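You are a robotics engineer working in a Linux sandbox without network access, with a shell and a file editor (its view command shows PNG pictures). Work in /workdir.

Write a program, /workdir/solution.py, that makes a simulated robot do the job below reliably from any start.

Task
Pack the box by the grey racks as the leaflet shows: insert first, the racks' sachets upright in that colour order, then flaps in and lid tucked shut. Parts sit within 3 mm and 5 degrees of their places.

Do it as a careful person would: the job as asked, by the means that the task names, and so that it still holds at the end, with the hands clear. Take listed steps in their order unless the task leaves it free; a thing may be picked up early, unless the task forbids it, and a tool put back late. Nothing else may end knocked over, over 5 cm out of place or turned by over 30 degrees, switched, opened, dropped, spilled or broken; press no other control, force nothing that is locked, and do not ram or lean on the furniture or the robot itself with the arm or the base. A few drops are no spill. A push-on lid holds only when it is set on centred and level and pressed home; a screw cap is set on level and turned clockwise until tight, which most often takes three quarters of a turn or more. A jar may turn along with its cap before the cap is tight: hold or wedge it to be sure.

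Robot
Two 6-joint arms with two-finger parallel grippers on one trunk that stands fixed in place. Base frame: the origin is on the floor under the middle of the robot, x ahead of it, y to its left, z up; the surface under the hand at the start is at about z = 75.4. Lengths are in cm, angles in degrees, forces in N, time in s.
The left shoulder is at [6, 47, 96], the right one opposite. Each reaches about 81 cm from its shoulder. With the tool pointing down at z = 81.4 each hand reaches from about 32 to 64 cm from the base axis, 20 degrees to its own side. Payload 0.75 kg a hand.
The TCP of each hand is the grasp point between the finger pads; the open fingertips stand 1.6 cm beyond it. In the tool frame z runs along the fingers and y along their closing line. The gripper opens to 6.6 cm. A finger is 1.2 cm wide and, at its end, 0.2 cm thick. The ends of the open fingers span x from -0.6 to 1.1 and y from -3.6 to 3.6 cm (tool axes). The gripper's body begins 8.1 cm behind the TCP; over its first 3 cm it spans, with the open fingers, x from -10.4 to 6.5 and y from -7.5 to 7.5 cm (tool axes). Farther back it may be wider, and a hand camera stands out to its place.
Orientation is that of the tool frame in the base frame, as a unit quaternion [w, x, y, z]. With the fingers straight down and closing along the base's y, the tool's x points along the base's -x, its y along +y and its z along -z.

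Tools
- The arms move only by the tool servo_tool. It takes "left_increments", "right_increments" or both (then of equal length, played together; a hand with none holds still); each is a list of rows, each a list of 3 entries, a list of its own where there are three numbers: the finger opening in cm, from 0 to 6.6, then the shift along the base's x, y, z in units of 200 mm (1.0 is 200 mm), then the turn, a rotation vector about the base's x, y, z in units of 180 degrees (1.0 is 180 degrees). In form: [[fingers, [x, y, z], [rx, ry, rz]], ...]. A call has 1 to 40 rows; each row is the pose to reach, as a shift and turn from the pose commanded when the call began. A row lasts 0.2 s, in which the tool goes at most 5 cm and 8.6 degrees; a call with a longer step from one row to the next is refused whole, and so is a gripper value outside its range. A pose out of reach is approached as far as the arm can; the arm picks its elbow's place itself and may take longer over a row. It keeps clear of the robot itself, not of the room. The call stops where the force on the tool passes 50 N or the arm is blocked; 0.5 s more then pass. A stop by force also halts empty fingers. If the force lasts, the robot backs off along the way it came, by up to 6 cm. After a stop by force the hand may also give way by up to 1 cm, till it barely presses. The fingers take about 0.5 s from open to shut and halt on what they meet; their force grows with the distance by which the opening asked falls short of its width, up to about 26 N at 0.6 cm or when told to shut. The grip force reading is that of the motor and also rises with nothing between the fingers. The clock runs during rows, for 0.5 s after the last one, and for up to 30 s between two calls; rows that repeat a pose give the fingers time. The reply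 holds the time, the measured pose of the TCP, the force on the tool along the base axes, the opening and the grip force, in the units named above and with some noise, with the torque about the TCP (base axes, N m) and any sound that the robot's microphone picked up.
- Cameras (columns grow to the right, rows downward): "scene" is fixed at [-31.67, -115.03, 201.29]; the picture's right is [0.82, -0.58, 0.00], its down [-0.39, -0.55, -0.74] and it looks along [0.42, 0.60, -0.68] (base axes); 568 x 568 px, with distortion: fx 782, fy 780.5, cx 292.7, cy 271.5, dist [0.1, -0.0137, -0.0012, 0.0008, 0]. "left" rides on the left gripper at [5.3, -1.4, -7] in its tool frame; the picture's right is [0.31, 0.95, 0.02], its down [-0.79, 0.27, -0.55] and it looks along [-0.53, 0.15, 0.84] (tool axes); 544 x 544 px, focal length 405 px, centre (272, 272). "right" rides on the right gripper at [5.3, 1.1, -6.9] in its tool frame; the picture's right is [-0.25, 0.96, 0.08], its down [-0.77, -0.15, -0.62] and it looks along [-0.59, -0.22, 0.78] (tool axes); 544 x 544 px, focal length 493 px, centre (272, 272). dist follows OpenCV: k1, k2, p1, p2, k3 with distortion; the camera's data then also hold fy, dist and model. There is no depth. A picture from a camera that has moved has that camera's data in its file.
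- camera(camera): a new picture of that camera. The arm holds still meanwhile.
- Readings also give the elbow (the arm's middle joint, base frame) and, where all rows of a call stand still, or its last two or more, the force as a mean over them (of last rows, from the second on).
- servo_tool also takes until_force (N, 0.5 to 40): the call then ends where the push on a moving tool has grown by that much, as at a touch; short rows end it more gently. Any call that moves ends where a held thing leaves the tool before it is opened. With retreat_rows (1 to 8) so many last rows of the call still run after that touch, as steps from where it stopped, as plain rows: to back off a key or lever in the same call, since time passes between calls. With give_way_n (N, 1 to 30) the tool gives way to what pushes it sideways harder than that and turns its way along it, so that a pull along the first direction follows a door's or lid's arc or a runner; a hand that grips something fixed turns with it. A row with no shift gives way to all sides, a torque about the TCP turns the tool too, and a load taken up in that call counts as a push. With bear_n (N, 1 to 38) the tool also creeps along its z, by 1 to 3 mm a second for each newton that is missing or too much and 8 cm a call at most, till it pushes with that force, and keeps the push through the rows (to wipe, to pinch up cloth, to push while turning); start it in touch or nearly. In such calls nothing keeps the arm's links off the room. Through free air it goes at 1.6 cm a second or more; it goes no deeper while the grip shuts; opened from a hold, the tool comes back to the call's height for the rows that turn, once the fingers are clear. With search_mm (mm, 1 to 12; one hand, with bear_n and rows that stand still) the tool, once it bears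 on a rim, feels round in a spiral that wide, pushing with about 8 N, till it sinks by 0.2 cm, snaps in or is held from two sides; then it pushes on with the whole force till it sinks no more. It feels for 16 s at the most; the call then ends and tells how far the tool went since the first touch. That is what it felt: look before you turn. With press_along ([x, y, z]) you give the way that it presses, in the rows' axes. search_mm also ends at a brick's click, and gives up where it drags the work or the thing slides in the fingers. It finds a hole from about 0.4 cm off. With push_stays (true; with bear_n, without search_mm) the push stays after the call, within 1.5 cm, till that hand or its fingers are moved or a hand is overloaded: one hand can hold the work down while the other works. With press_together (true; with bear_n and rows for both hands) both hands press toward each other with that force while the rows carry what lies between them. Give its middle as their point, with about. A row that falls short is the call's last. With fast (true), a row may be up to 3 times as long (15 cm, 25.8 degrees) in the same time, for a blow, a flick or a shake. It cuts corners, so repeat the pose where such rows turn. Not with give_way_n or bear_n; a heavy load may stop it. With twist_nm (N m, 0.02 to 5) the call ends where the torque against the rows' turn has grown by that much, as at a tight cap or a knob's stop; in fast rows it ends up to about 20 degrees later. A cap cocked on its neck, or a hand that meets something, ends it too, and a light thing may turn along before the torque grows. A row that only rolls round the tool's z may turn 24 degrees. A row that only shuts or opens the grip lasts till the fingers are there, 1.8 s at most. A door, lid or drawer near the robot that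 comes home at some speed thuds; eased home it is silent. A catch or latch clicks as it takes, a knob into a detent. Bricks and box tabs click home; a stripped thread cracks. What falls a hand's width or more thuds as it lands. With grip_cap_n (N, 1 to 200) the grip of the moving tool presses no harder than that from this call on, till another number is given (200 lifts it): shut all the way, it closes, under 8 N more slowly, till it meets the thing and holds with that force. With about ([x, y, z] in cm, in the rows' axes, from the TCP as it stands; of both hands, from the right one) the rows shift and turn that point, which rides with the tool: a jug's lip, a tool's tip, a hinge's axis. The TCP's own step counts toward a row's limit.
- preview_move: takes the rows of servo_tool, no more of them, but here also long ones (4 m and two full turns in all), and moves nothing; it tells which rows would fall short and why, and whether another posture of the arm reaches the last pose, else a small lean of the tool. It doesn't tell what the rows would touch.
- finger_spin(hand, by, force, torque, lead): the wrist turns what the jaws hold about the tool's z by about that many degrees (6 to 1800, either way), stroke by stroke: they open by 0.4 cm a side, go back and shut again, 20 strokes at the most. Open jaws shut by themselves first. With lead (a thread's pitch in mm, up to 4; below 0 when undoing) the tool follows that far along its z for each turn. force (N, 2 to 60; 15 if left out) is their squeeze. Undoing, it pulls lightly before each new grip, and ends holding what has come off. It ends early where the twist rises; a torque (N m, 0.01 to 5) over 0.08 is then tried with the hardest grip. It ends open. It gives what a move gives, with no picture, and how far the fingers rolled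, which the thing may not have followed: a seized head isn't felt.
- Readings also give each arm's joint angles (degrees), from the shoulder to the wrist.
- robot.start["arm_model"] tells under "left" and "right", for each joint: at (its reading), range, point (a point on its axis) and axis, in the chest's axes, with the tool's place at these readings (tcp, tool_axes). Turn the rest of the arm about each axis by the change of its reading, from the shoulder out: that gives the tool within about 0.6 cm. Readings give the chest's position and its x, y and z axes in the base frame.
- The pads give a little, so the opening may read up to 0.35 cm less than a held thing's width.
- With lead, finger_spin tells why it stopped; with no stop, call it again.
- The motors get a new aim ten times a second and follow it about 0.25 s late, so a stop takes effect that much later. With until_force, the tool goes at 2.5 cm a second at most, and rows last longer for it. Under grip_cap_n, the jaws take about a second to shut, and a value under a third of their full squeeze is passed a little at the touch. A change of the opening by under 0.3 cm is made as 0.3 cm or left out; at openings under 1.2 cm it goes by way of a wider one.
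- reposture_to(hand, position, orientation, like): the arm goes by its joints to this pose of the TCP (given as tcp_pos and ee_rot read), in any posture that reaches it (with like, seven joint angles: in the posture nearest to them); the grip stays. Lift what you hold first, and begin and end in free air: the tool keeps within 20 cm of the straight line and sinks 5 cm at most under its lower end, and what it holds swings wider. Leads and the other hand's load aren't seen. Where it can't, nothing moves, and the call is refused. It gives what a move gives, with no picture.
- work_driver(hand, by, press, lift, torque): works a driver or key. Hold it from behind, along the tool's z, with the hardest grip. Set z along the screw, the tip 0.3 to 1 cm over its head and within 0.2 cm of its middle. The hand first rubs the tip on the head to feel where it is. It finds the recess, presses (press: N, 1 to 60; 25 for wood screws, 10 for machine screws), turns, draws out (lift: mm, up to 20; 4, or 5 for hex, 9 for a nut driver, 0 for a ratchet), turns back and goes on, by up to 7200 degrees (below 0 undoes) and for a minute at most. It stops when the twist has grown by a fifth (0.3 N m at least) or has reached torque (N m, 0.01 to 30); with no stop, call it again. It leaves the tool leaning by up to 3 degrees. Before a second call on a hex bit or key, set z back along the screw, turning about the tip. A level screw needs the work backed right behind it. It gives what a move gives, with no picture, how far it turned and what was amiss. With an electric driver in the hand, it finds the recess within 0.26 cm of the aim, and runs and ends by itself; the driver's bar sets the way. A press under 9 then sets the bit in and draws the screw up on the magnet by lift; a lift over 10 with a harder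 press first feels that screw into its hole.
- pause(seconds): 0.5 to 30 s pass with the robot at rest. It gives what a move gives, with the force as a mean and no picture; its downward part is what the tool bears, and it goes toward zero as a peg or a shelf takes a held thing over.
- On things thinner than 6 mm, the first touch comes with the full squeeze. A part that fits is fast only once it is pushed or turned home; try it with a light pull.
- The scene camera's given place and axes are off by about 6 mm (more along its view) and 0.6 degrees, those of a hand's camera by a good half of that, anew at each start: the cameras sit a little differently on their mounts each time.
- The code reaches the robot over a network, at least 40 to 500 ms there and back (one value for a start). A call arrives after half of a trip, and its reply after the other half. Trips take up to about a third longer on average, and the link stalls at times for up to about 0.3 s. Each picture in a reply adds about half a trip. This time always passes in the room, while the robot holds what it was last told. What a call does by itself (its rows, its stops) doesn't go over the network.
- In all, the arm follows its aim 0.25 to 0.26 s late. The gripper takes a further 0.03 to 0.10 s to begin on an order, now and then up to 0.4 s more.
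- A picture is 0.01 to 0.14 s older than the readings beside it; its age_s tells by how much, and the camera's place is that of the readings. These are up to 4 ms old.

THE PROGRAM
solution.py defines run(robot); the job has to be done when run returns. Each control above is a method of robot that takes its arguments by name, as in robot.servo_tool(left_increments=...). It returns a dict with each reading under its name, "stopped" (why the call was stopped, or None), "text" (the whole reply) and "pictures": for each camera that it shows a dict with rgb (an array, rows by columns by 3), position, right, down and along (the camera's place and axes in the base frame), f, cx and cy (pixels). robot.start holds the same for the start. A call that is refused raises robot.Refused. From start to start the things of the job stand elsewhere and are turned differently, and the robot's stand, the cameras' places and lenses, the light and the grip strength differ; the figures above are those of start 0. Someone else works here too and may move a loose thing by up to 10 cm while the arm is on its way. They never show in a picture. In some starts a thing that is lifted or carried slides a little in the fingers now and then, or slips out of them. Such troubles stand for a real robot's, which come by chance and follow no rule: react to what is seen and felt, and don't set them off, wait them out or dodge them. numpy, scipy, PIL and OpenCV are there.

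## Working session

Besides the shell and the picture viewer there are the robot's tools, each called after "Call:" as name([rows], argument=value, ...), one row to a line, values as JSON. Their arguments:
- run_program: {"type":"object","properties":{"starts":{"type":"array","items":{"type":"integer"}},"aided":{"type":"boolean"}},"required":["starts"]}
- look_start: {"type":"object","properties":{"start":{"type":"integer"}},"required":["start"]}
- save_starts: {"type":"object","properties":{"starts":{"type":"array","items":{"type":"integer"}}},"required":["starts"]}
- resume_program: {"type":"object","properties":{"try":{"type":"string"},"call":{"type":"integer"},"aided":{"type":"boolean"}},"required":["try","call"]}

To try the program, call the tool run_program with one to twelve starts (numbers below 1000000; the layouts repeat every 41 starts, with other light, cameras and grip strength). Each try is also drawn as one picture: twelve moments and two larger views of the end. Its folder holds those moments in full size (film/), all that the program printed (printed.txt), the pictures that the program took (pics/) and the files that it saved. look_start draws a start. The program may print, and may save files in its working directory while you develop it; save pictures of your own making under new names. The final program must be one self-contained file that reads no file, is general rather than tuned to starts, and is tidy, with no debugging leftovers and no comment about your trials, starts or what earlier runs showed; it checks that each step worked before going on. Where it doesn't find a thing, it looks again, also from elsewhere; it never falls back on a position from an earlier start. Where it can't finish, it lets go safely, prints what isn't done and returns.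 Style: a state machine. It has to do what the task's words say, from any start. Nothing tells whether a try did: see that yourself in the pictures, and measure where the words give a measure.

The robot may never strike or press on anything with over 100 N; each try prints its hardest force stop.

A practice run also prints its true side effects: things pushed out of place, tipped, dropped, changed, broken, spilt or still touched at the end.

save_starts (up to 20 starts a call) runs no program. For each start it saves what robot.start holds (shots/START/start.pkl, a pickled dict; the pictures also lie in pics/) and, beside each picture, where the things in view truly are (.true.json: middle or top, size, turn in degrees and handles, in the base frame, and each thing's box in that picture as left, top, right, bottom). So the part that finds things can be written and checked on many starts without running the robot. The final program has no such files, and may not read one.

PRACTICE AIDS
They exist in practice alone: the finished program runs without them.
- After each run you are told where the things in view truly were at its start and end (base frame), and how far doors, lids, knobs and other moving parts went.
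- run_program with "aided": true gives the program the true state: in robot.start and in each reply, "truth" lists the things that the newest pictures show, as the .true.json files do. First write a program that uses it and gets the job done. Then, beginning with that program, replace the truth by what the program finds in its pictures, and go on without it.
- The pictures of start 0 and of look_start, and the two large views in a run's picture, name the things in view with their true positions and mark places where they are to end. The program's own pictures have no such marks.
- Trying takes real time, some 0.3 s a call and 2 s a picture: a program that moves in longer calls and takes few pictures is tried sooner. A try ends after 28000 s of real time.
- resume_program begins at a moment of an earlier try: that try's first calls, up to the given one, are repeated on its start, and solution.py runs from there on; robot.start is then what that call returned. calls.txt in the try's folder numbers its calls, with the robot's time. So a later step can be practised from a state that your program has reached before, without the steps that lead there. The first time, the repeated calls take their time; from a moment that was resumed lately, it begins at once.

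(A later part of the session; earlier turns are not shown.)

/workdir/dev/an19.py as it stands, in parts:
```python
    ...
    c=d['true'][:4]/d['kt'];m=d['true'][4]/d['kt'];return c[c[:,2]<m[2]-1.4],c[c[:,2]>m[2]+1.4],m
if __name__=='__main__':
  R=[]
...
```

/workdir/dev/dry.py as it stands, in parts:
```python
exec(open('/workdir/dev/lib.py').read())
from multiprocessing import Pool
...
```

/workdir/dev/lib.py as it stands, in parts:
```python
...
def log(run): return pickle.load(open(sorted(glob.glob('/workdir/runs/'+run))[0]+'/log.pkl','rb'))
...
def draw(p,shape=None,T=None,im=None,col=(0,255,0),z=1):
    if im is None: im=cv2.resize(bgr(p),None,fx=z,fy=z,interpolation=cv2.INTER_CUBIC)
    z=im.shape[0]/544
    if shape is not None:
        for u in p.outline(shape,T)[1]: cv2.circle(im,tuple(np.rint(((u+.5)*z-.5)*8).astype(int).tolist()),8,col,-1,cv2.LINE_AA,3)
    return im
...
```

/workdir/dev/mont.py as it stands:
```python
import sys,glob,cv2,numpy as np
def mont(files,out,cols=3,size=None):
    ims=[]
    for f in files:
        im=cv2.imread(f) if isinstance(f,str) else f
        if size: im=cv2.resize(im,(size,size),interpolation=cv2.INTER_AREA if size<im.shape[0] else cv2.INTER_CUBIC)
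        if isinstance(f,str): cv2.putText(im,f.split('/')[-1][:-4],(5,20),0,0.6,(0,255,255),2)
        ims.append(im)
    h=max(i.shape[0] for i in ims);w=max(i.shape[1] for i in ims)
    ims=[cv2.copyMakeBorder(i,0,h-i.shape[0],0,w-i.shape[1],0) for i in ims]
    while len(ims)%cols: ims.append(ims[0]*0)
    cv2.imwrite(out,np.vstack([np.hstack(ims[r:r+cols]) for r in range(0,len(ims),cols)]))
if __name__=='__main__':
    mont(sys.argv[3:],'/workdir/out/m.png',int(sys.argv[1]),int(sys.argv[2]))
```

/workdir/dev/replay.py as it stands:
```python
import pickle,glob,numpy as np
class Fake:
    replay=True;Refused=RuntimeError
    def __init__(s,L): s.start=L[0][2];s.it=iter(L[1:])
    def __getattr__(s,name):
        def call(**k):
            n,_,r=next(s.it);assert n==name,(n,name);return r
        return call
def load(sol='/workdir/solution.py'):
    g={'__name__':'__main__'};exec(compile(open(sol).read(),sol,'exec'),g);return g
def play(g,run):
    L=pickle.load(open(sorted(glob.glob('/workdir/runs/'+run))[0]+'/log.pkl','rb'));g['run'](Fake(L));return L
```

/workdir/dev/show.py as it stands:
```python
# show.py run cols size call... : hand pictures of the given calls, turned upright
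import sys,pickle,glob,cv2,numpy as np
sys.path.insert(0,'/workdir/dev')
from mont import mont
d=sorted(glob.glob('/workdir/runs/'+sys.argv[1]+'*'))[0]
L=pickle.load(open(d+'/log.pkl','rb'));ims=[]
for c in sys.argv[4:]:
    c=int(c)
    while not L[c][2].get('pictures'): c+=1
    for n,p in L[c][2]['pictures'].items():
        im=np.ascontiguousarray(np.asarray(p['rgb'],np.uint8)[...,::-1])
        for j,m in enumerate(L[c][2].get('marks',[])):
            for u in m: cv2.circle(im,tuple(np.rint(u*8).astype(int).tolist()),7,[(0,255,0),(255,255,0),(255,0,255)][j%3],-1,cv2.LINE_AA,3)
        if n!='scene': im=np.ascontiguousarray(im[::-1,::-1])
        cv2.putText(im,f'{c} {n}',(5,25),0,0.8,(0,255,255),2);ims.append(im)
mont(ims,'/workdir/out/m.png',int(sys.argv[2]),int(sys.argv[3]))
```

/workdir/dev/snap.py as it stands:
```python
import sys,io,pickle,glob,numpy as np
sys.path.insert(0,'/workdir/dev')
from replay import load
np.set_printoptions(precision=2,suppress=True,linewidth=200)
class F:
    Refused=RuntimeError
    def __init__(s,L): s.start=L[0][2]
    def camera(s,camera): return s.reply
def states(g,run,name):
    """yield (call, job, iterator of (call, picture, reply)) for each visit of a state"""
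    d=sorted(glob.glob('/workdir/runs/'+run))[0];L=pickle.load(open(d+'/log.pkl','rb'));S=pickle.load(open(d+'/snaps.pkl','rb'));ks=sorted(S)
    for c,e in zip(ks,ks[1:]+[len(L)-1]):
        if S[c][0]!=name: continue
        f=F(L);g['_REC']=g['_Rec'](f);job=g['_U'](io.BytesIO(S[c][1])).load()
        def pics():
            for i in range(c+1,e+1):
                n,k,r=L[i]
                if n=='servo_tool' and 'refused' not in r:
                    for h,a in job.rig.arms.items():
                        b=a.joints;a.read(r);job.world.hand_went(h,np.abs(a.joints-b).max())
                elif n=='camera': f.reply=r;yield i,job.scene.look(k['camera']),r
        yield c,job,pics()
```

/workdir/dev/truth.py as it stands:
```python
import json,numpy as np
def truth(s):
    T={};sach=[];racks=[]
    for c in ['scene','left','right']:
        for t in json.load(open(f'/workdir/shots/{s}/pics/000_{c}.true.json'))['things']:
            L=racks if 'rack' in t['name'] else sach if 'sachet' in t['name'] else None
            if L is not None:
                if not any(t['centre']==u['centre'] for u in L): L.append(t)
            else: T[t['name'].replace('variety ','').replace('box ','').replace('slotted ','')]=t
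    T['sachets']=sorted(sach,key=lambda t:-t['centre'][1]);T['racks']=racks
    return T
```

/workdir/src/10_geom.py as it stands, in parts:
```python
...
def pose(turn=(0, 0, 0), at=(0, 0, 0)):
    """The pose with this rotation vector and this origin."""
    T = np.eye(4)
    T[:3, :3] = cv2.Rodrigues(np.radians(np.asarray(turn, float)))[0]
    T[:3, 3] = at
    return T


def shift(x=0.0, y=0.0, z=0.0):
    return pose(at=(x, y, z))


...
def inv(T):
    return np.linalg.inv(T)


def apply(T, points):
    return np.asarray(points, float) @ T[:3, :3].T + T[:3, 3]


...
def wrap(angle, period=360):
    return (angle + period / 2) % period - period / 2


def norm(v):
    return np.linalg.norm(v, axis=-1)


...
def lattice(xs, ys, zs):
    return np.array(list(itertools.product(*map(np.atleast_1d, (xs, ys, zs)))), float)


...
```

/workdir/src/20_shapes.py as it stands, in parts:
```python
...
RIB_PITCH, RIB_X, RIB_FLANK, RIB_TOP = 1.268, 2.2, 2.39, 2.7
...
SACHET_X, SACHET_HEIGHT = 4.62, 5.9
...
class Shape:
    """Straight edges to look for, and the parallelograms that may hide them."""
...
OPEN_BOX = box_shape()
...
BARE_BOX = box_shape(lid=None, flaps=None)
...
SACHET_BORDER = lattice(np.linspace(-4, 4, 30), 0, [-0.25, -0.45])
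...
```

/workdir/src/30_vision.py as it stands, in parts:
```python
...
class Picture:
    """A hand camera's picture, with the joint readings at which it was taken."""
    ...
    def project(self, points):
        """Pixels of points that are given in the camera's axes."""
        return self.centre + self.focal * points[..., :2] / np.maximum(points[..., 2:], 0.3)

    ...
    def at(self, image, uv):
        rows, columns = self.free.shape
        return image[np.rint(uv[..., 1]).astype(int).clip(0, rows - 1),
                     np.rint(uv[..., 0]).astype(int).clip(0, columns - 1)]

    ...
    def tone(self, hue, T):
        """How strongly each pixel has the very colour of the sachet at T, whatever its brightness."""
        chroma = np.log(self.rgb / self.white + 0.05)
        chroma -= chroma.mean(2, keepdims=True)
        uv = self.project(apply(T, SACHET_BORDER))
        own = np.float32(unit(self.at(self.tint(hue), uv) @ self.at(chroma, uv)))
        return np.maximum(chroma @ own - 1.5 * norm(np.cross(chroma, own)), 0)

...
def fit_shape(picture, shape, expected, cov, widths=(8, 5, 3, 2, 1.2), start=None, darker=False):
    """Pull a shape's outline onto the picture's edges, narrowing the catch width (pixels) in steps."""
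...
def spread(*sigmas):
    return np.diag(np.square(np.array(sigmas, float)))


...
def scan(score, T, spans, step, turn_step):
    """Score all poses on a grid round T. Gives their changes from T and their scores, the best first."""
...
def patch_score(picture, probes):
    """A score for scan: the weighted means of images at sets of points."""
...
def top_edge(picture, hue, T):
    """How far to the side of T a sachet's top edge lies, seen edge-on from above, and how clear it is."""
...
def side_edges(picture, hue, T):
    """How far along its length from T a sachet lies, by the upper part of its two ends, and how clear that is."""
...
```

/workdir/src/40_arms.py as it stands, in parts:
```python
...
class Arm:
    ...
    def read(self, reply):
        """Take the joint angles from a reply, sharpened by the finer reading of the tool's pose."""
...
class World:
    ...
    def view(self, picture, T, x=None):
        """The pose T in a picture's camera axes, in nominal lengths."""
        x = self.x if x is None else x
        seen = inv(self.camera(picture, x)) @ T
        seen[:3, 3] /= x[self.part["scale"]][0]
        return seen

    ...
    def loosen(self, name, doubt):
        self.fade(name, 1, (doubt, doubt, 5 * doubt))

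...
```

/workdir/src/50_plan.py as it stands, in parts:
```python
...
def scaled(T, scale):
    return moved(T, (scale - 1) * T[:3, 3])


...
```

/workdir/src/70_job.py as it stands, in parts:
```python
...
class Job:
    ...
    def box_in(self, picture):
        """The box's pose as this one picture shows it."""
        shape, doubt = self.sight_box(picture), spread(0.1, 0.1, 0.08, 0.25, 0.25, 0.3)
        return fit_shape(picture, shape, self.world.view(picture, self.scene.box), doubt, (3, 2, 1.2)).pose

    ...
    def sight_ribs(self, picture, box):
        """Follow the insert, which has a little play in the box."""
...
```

```bash
cd /workdir && awk -F'[[ ]' '$2>=364 && $2<=384' runs/056_start135/notes.txt | grep -v -E "measure|ribs" | cut -c1-135; echo; awk -F'[[ ]' '$2>=39 && $2<=85' runs/056_start138/notes.txt | grep -v -E " sachet " | cut -c1-135 | head -40; python3 dev/show.py 056_start135 4 380 371 373 382 384
```

```text
[364 612s]   pitch 20 width 0.20
[366 614s] == aim_sachet 9 left
[370 623s]   settle l 0 [-0.11 -0.09  0.18]
[371 623s]   held 0.54 0.75 [ 0.19 -0.08 -0.19  3.42  1.01  8.52]
[371 623s]   HANG [-0.04 -0.05  0.13] bot [-0.29  0.03] top [ 0.13 -0.35]
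[373 626s]   held 0.81 0.82 [-0.02 -0.02  0.03  0.43 -0.16  0.51]
[373 626s]   HANG [-0.03 -0.06  0.1 ] bot [-0.24  0.05] top [ 0.18 -0.29]
[373 626s] == set_sachet 9 left
[375 629s]   settle l 0 [ 0.05  0.1  -0.07]
[375 629s]   HANG [-0.02  0.03  0.1 ] bot [-0.15 -0.08] top [0.24]
[376 630s]   settle l 0 [-0.05  0.06  0.08]
[376 630s]   TRACE low ctl [-0.04  0.31  0.79] roll -6 true [-0.09  0.1   4.11   nan] prev [0.01  nan] [41.2, 11.5, 78.4] -70.00 0
[376 630s] == release_sachet 9 left
[379 635s]   TRACE test ctl [-0.14  0.21  2.26] roll -6 true [-0.4   0.11  3.31  7.43] prev [0.1  6.97] [41.2, 11.5, 78.4] -70.00 0
[380 636s] == check_sachet 9 left
[384 643s]   TOP 9 [-0.    0.57] q [0.13 0.19 0.11] true [-0.4   0.11  3.31  7.43] ins [ 0.12 -0.27]
[384 643s] == check_flaps

[41 59s]   search insert 0.84
[43 62s]   search insert 0.82
[45 65s]   rack left 0.74 [ 0.  0. -0. -0.  0. -0.]
[47 69s]   rack right 0.79 [-0.6  0.   0.   0.   0.   5. ]
[47 69s] ['orange', 'yellow', 'green', 'red', 'purple'] ['ol', 'or', 'yl', 'yr', 'gl', 'gr', 'rl', 'rl', 'pr', 'pr']
[47 69s] == place_box
[47 69s]   plan right [41. -1.] -0.00
[50 78s]   measure box right 0.81 407 [-0.01 -0.02  0.02  0.07  0.06 -0.04] -> [ 49.29  -7.18 -22.15] z 75.67 k 0.988
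[52 81s]   measure box right 0.88 155 [-0.14  0.08 -0.02  0.12  0.11 -0.01] -> [ 49.33  -7.16 -21.99] z 75.65 k 0.988
[54 84s]   settle r 0 [-0.23  0.11  0.1 ]
[61 97s]   measure box right 0.85 450 [-0.    0.2   0.03 -0.22 -0.02 -0.17] -> [40.99 -0.78 -0.2 ] z 75.65 k 0.988
[62 101s] == take_insert
[64 104s]   search insert 0.81
[64 104s]   measure insert left 0.85 581 [-0.01  0.09  0.13  0.14 -0.03  0.07] -> [54.72 10.32  7.08] z 75.72 k 0.988
[64 104s]   TIGHT travel left 59.47
[66 106s]   measure insert left 0.88 407 [ 0.04  0.01  0.01 -0.02 -0.09 -0.16] -> [54.73 10.33  7.  ] z 75.72 k 0.988
[68 110s]   settle l 0 [ 0.07  0.22 -0.1 ]
[69 112s]   settle l 1 [ 0.1  -0.08  0.04]
[70 112s]   settle l 0 [-0.07  0.05 -0.  ]
[71 114s]   width 5.58 5.56 pitch 20
[72 116s] == set_insert
[74 121s]   measure box right FAIL -> [41.02 -0.83 -0.28] z 75.72 k 0.988
[74 121s]   measure box right FAIL -> [41.02 -0.83 -0.28] z 75.72 k 0.988
[74 121s]   search box 0.78
[74 121s]   measure box right FAIL -> [41.02 -0.83 -0.28] z 75.72 k 0.988
[74 121s]   measure box right 0.85 311 [ 0.01  0.04  0.04  0.03  0.04 -0.06] -> [41.88 -1.4  -8.89] z 75.73 k 0.988
[74 121s]   TIGHT travel left 23.82
[76 128s]   settle l 0 [0.1  0.08 0.14]
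[77 128s]   held left 0.82 [ 0.01  0.03  0.03 -0.1  -0.36 -0.12]
[77 128s]   measure box left FAIL -> [41.88 -1.4  -8.89] z 75.73 k 0.988
[77 128s]   measure box left FAIL -> [41.88 -1.4  -8.89] z 75.73 k 0.988
[78 128s]   held right 0.88 [-0.   -0.01 -0.02  0.27  0.24 -0.  ]
[78 128s]   measure box right FAIL -> [41.88 -1.4  -8.89] z 75.73 k 0.988
[78 128s]   measure box right FAIL -> [41.88 -1.4  -8.89] z 75.73 k 0.988
[78 128s]   CMP insert mine [ 0.12  0.09 10.78] true-mine [ 2.7   0.01 -0.01]
[79 129s]   settle l 0 [ 0.   -0.04 -0.14]
[80 129s]   held left 0.82 [ 0.    0.01  0.02 -0.32 -0.27 -0.01]
[80 129s]   measure box left FAIL -> [41.88 -1.4  -8.89] z 75.73 k 0.988
[80 129s]   measure box left FAIL -> [41.88 -1.4  -8.89] z 75.73 k 0.988
[81 129s]   held right 0.87 [-0.   -0.01  0.02  0.18  0.35 -0.17]
```

View /workdir/out/m.png

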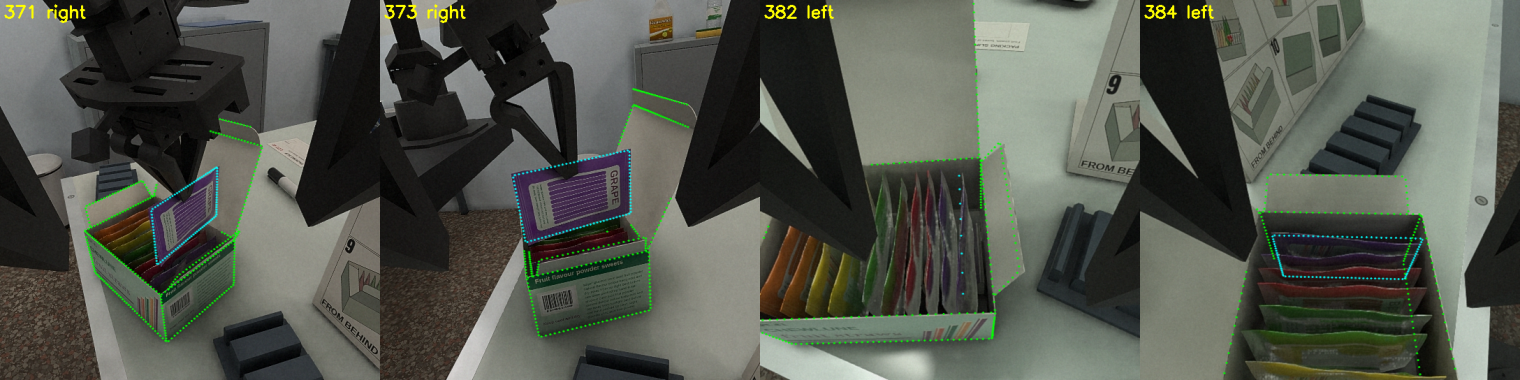

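```bash
cd /workdir && cat > dev/an31.py <<'E'
import re,glob,sys,numpy as np
np.set_printoptions(precision=2,suppress=True,linewidth=200)
R=[];num=lambda s:[float(x) for x in s.split()]
for d in sorted(sum((glob.glob('/workdir/runs/'+a) for a in sys.argv[1:]),[])):
    low=None
    try: f=open(d+'/notes.txt')
    except: continue
    for l in f:
        m=re.search(r'pitch (\d+) width',l)
        if m: p=int(m[1])
        m=re.search(r'== release_sachet (\d)',l)
        if m: sl=int(m[1])
        m=re.search(r'TRACE low ctl \[(.*?)\].*true \[(.*?)\]',l)
        if m: low=num(m[1])+num(m[2])
        m=re.search(r'TRACE test ctl \[(.*?)\].*true \[(.*?)\]',l)
        if m and low and len(low)==7 and m[2]: R.append([p,sl]+low+num(m[1])+num(m[2]));low=None
R=np.array(R);print(len(R));drop=R[:,7]-R[:,14];dx=R[:,12]-R[:,5]
print('ctl x',R[:,2].mean(),R[:,2].std(),'true-ctl',(R[:,5]-R[:,2]).mean(),(R[:,5]-R[:,2]).std())
for lo,hi in ((-1,.05),(.05,.25),(.25,.55),(.55,2)):
    s=(drop>=lo)&(drop<hi);print('drop',lo,hi,s.sum(),'dx',dx[s].mean().round(2),dx[s].std().round(2),np.sort(dx[s])[[0,1,-2,-1]],'final',np.sort(R[s,12])[[0,1,-2,-1]])
print(np.c_[R[:,[0,1,2,5,9,12]],drop][np.abs(R[:,12])>.22])
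E
python3 dev/an31.py '04[3-6]*' '05[3-6]*'
```

```text
72
ctl x -0.010555555555555556 0.08010217240931333 true-ctl -0.0020833333333333346 0.05999855322329772
drop -1 0.05 12 dx -0.04 0.11 [-0.31 -0.24  0.06  0.1 ] final [-0.31 -0.29  0.07  0.1 ]
drop 0.05 0.25 32 dx -0.01 0.05 [-0.12 -0.1   0.1   0.1 ] final [-0.38 -0.24  0.23  0.33]
drop 0.25 0.55 14 dx -0.02 0.09 [-0.22 -0.14  0.05  0.19] final [-0.28 -0.17  0.11  0.16]
drop 0.55 2 12 dx -0.07 0.14 [-0.31 -0.28  0.1   0.1 ] final [-0.4  -0.14  0.12  0.15]
[[20.    0.   -0.23 -0.28 -0.16 -0.28  0.4 ]
 [50.    1.   -0.29 -0.34 -0.11 -0.38  0.2 ]
 [45.    1.   -0.12 -0.14 -0.08 -0.24  0.2 ]
 [20.    6.    0.09  0.24  0.22  0.33  0.2 ]
 [30.    7.    0.01  0.18  0.07  0.23  0.1 ]
 [20.    9.   -0.04 -0.09 -0.14 -0.4   0.8 ]
 [35.    3.    0.04 -0.07 -0.41 -0.31 -0.6 ]
 [35.    3.   -0.03 -0.13  0.16  0.23 -2.  ]
 [35.    3.    0.08  0.02 -0.73 -0.29 -0.2 ]]
```

```bash
cd /workdir/dev && cat > an32.py <<'E'
from snap import *
g=load();globals().update({k:v for k,v in g.items() if not k.startswith('__')})
D=[]
for run in sys.argv[1:]:
  for c,job,pics in states(g,run,'check_sachet'):
    try:
        sc,w,sa=job.scene,job.world,job.sachet;w.loosen('box',.1)
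        i,p0,r=next(pics);b0=job.box_in(p0);job.sight_ribs(p0,b0)
        i,p,r=next(pics);box=job.box_in(p)
    except (Trouble,StopIteration): continue
    t=g['_true_sachets']().get(sa.slot)
    if t is None or not 3<t[2]<3.6: continue
    B,k,_=g['_true_box']();tt=min(g['true_things']('sachet'),key=lambda s:norm(apply(inv(B),s['centre'])-[t[0],(4.5-sa.slot)*RIB_PITCH*k,t[2]]))
    seat=scaled(inv(sc.box)@job.seat(sa),1/w.scale);across,edge=top_edge(p0,sa.hue,b0@seat)
    st=lambda p:dict(rgb=p.rgb.astype(np.float16),free=p.free,focal=p.focal,centre=p.centre)
    D.append(dict(run=run,i=i,slot=sa.slot,hand=sa.hand,hue=sa.hue,p=st(p),p0=st(p0),b0=b0,box=box,kal=w.view(p,sc.box),seat=seat,across=across,true=t,corners=apply(inv(B),tt['corners'])/k,k=k))
pickle.dump(D,open('/workdir/out/ends.pkl','wb'));print(len(D))
E
python3 an32.py 054_start82 054_start86 054_start90 055_start82 055_start86 056_start135 056_start121; cat > an33.py <<'E'
exec(open('/workdir/dev/lib.py').read())
D=pickle.load(open('/workdir/out/ends.pkl','rb'))
def pic(d):
    p=Picture.__new__(Picture);p.__dict__.update(d);p.rgb=p.rgb.astype(np.float32);p.log=np.log(p.rgb+60);return p
if __name__=='__main__':
  ims=[];E=[]
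  for d in D:
    p=pic(d['p']);T=d['box']@d['seat']@shift(y=d['across']);x,q=side_edges(p,d['hue'],T);c=d['corners'];top=c[c[:,2]>4]
    E.append((x-d['true'][0],q,top[:,0].mean()-d['true'][0],d['hand']=='left'))
    if abs(x-d['true'][0])>.14 and len(ims)<8:
        im=np.ascontiguousarray((p.rgb/p.white*300)[...,::-1].clip(0,255),np.uint8);uv=p.project(apply(T@shift(x),[[4.62,0,-.6],[-4.62,0,-.6]]))
        Z=2;im=cv2.resize(im,None,fx=Z,fy=Z,interpolation=cv2.INTER_CUBIC);draw(p,OPEN_BOX,d['box'],im)
        for u in uv: cv2.circle(im,tuple(np.rint(u*Z+.5).astype(int).tolist()),3,(255,255,0),-1)
        a=np.degrees(np.arctan2(*(uv[0]-uv[1])[::-1]));a=wrap(a,180);cx,cy=uv.mean(0)*Z;s=620/norm(uv[0]-uv[1])/Z
        M=cv2.getRotationMatrix2D((cx,cy),a+180,s);M[:,2]+=(380-cx,80-cy);im=cv2.warpAffine(im,M,(760,160))
        cv2.putText(im,'%s %s s%d x%.2f true%.2f'%(d['run'][:3]+d['run'][9:],d['hand'][0],d['slot'],x,d['true'][0]),(250,20),0,.55,(255,255,255),2);ims.append(im)
  E=np.array(E);cv2.imwrite('/workdir/out/m.png',np.vstack([np.hstack(ims[i:i+2]) for i in range(0,8,2)]))
  for h in (0,1): s=(E[:,3]==h)&(E[:,1]>.03);print(h,s.sum(),E[s,0].mean(),E[s,0].std(),np.nanmean(E[s,2]),np.nanstd(E[s,2]))
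E
python3 an33.py 2>/dev/null
```

```text
62
0 30 0.053407883134402465 0.09003314175508946 0.4642342895385975 1.371797837151365
1 30 -0.06014223507247633 0.07311418605146978 -0.15868127846136323 0.831923727103559
```

View /workdir/out/m.png

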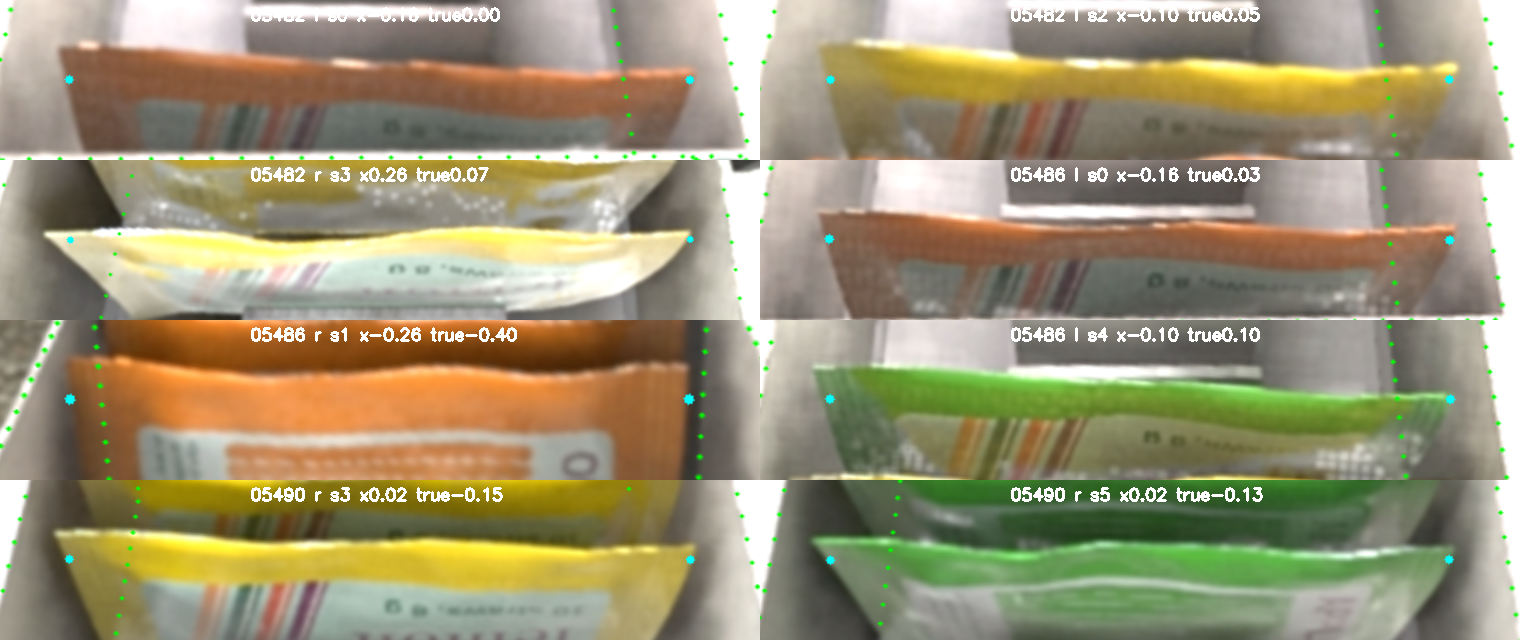

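```bash
cd /workdir/dev && cat > an34.py <<'E'
from an33 import *
def sep(picture,hue,T,zs,gam,ws):
    image=picture.tone(hue,T);own=np.percentile(picture.at(image,picture.project(apply(T,SACHET_BORDER))),75);image=np.minimum(image/(own+1e-3),1)**gam;out=[]
    for end in (1,-1):
        inner,outer=(lattice(end*(SACHET_X+side*np.array(ws)),0,zs) for side in (-1,1))
        ch,sc=scan(patch_score(picture,[(image,inner,1),(image,outer,-1)]),T,(0.56,0,0,0,0,0),0.02,1);out.append((ch[0][0],sc[0]))
    return np.array(out)
PS=[pic(d['p']) for d in D];L=np.array([d['hand']=='left' for d in D]);tr=np.array([d['true'][0]/d['k'] for d in D])
for zs,gam,ws in ((np.linspace(-1,-.25,10),1,[.05,.1,.15]),(np.linspace(-1,-.25,10),.5,[.05,.1,.15]),(np.linspace(-.6,-.1,8),.5,[.05,.1,.15]),(np.linspace(-1.5,-.1,15),.5,[.05,.1,.15]),(np.linspace(-1,-.1,10),.35,[.05,.1,.15]),(np.linspace(-1,-.1,10),.5,[.04,.08,.12,.16,.2])):
    R=np.array([sep(p,d['hue'],d['box']@d['seat']@shift(y=d['across']),zs,gam,ws) for p,d in zip(PS,D)]);e=R[:,:,0].mean(1)-tr;q=R[:,:,1].min(1);wd=R[:,0,0]-R[:,1,0];ok=(q>.15)&(abs(wd)<.4)
    print(zs[[0,-1]],gam,ok.sum(),'L %.3f %.3f R %.3f %.3f all %.3f'%(e[ok&L].mean(),e[ok&L].std(),e[ok&~L].mean(),e[ok&~L].std(),e[ok].std()),'width %.2f %.2f'%(wd[ok].mean(),wd[ok].std()),'worst',np.sort(abs(e[ok]))[-3:])
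for i in np.flatnonzero(~ok|(abs(tr)>.22)): print(D[i]['run'],D[i]['slot'],D[i]['hand'][0],R[i].ravel(),tr[i].round(2))
E
python3 an34.py
```

```text
[-1.   -0.25] 1 49 L -0.056 0.068 R 0.025 0.094 all 0.091 width 0.05 0.11 worst [0.19 0.2  0.21]
[-1.   -0.25] 0.5 54 L -0.060 0.067 R 0.030 0.098 all 0.094 width 0.09 0.12 worst [0.19 0.21 0.22]
[-0.6 -0.1] 0.5 56 L -0.058 0.068 R 0.021 0.095 all 0.091 width 0.07 0.12 worst [0.18 0.21 0.24]
[-1.5 -0.1] 0.5 55 L -0.059 0.066 R 0.032 0.091 all 0.091 width 0.09 0.11 worst [0.19 0.2  0.2 ]
[-1.  -0.1] 0.35 54 L -0.061 0.065 R 0.023 0.092 all 0.090 width 0.10 0.12 worst [0.18 0.2  0.2 ]
[-1.  -0.1] 0.5 56 L -0.060 0.069 R 0.024 0.093 all 0.091 width 0.08 0.11 worst [0.18 0.2  0.23]
054_start82 3 r [ 0.25  0.28 -0.1   0.1 ] 0.07
054_start86 1 r [-0.27  0.46 -0.21  0.42] -0.41
054_start90 8 r [-0.04  0.56  0.56  0.21] -0.19
054_start90 9 r [0.06 0.29 0.56 0.17] 0.11
055_start82 7 r [-0.56  0.15  0.08  0.48] 0.06
055_start82 9 l [-0.37  0.47 -0.48  0.35] -0.4
055_start82 9 l [-0.39  0.64 -0.5   0.43] -0.4
055_start86 1 r [-0.56  0.24 -0.14  0.42] -0.23
056_start135 5 r [ 0.06  0.61 -0.1   0.65] -0.22
056_start135 7 r [-0.56  0.   -0.56  0.  ] -0.03
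056_start135 9 l [-0.35  0.66 -0.46  0.32] -0.42
056_start121 6 l [0.21 0.52 0.12 0.63] 0.32
056_start121 7 l [0.14 0.5  0.08 0.52] 0.22
```

```bash
cd /workdir/dev && cat > an35.py <<'E'
from an33 import *
exec(open('an34.py').read().split('PS=')[0])
PS=[pic(d['p']) for d in D];tr=np.array([d['true'][0]/d['k'] for d in D]);key=np.array([d['run'][:3]+d['run'][9:]+d['hand'][0] for d in D])
def refit(p,d,shape): return fit_shape(p,shape,d['box'],spread(0.1,0.1,0.08,0.25,0.25,0.3),(3,2,1.2)).pose
RIM=Shape([e for e in BARE_BOX.edges if min(e[:,2])>6],OPEN_BOX.faces,0.2)
out={}
for nm,f in (('box',lambda p,d:d['box']),('kal',lambda p,d:d['kal']),('rim',lambda p,d:refit(p,d,RIM))):
    R=np.array([sep(p,d['hue'],f(p,d)@d['seat']@shift(y=d['across']),np.linspace(-1,-.1,10),.5,[.05,.1,.15]) for p,d in zip(PS,D)]);e=R[:,:,0].mean(1)-tr;ok=(R[:,:,1].min(1)>.15)&(abs(R[:,0,0]-R[:,1,0])<.4)
    print(nm,e[ok].std().round(3),' '.join('%s %.2f/%.2f'%(k,e[ok&(key==k)].mean(),e[ok&(key==k)].std()) for k in sorted(set(key))))
    if nm=='box': e0=e;ok0=ok
sh=np.array([(d['corners'][d['corners'][:,2]>5,0].mean()-t) if (d['corners'][:,2]>5).sum()==2 else np.nan for d,t in zip(D,tr)]);g=ok0&np.isfinite(sh)
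print(np.corrcoef(sh[g],e0[g])[0,1],sh[g].std());print(D[0]['corners'],D[0]['true'])
E
python3 an35.py
```

```text
box 0.089 05482l -0.15/0.01 05482r 0.05/0.09 05486l -0.13/0.03 05486r 0.04/0.06 05490l 0.01/0.03 05490r 0.10/0.02 05582l -0.07/0.04 05582r -0.01/0.08 05586l -0.09/0.00 05586r -0.04/0.00 056121l -0.06/0.06 056121r -0.06/0.08 056135l -0.01/0.03 056135r 0.11/0.07
kal 0.091 05482l -0.16/0.01 05482r 0.05/0.09 05486l -0.15/0.03 05486r 0.01/0.06 05490l -0.00/0.03 05490r 0.09/0.02 05582l -0.07/0.04 05582r -0.00/0.08 05586l -0.10/0.00 05586r 0.03/0.00 056121l -0.07/0.07 056121r -0.07/0.08 056135l -0.02/0.03 056135r 0.11/0.07
rim 0.092 05482l -0.16/0.01 05482r 0.05/0.09 05486l -0.14/0.03 05486r 0.05/0.06 05490l 0.01/0.04 05490r 0.10/0.02 05582l -0.07/0.04 05582r -0.00/0.08 05586l -0.07/0.00 05586r -0.05/0.00 056121l -0.06/0.07 056121r -0.05/0.07 056135l -0.01/0.02 056135r 0.13/0.08
0.353364028127219 0.03670118958379842
[[-4.67  5.88  0.32]
 [-4.66  5.38  6.28]
 [ 4.58  5.05  6.18]
 [ 4.57  5.74  0.32]] (np.float64(0.002251293466848381), np.float64(-0.0458800398219843), np.float64(3.3235714285714266), np.float64(-5.746378415771879))
```

```bash
cd /workdir && cat > dev/an36.py <<'E'
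exec(open('/workdir/dev/lib.py').read())
run,slot=sys.argv[1],int(sys.argv[2]);L=log(run)
for i in map(int,sys.argv[3:]):
    T=L[i][2]['truth'];b=[t for t in T if t['name']=='variety box'][0];k=b['size'][0]/14;B=pose((0,0,b['yaw']+90),np.array(b['centre'])-[0,0,3.3*k])
    s=min([t for t in T if t['name'].endswith('sachet')],key=lambda t:norm(apply(inv(B),t['centre'])[:2]-[0,(4.5-slot)*RIB_PITCH*k]));c=apply(inv(B),s['corners'])-[0,(4.5-slot)*RIB_PITCH*k,0]
    print(i,*c[np.lexsort((c[:,0],c[:,2]>c[:,2].mean()))])
E
python3 dev/an36.py 056_start135 9 375 376 377 378 379
```

```text
375 [-4.43 -0.19  3.41] [ 4.53 -0.15  3.51] [-4.41  0.44  9.11] [4.5  0.07 6.91]
376 [-4.5  -0.38  1.21] [ 4.36 -0.3   1.31] [-4.63  0.42  6.91] [4.41 0.11 4.71]
377 [-4.81 -0.37  0.41] [ 4.14 -0.33  0.41] [-4.79  0.58  6.11] [4.12 0.21 6.11]
378 [-4.81 -0.37  0.41] [ 4.14 -0.33  0.41] [-4.79  0.58  6.11] [4.12 0.21 6.11]
379 [-4.81 -0.37  0.41] [ 4.14 -0.33  0.41] [-4.79  0.58  6.11] [4.12 0.21 6.11]
```

```bash
cd /workdir && ls && wc -l src/*.py && cat dev/ed.py && cat dev/build.py
```

```text
dev
out
pics
runs
shots
solution.py
src
start0
    98 src/10_geom.py
   165 src/20_shapes.py
   328 src/30_vision.py
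   318 src/40_arms.py
   209 src/50_plan.py
   311 src/60_scene.py
   616 src/70_job.py
  2045 total
def sub(f,a,b):
    f=_f(f);s=open(f).read();assert s.count(a)==1,(f,a,s.count(a));open(f,'w').write(s.replace(a,b))
def cut(f,a,z,b):
    f=_f(f);s=open(f).read();assert s.count(a)==1,(f,a,s.count(a));i=s.index(a);j=s.index(z,i) if z else len(s);open(f,'w').write(s[:i]+b+s[j:])
def _f(f):
    import glob;return glob.glob('/workdir/src/%d_*.py'%f)[0] if isinstance(f,int) else '/workdir/'+f
# build.py [final] | [extra.py ...] [resume RUN CALL [STATE]]
import sys,glob,pickle,zlib,base64
a=sys.argv[1:];s=''.join(open(f).read() for f in sorted(glob.glob('/workdir/src/*.py')))
if a[:1]==['final']: s=''.join(l for l in s.splitlines(True) if not l.rstrip().endswith('#D'))
else:
    while a and a[0].endswith('.py'): s+='\n\n'+open(a.pop(0)).read()
    r=open('/workdir/dev/rec.py').read()
    if a:
        st,b=pickle.load(open(glob.glob('/workdir/runs/'+a[1]+'*')[0]+'/snaps.pkl','rb'))[int(a[2])]
        r=r.replace('_RESUME = None','_RESUME = (%r, %r)'%((a[3:]+[st])[0],base64.b64encode(zlib.compress(b))))
    s+=r
compile(s,'solution.py','exec');open('/workdir/solution.py','w').write(s)
```

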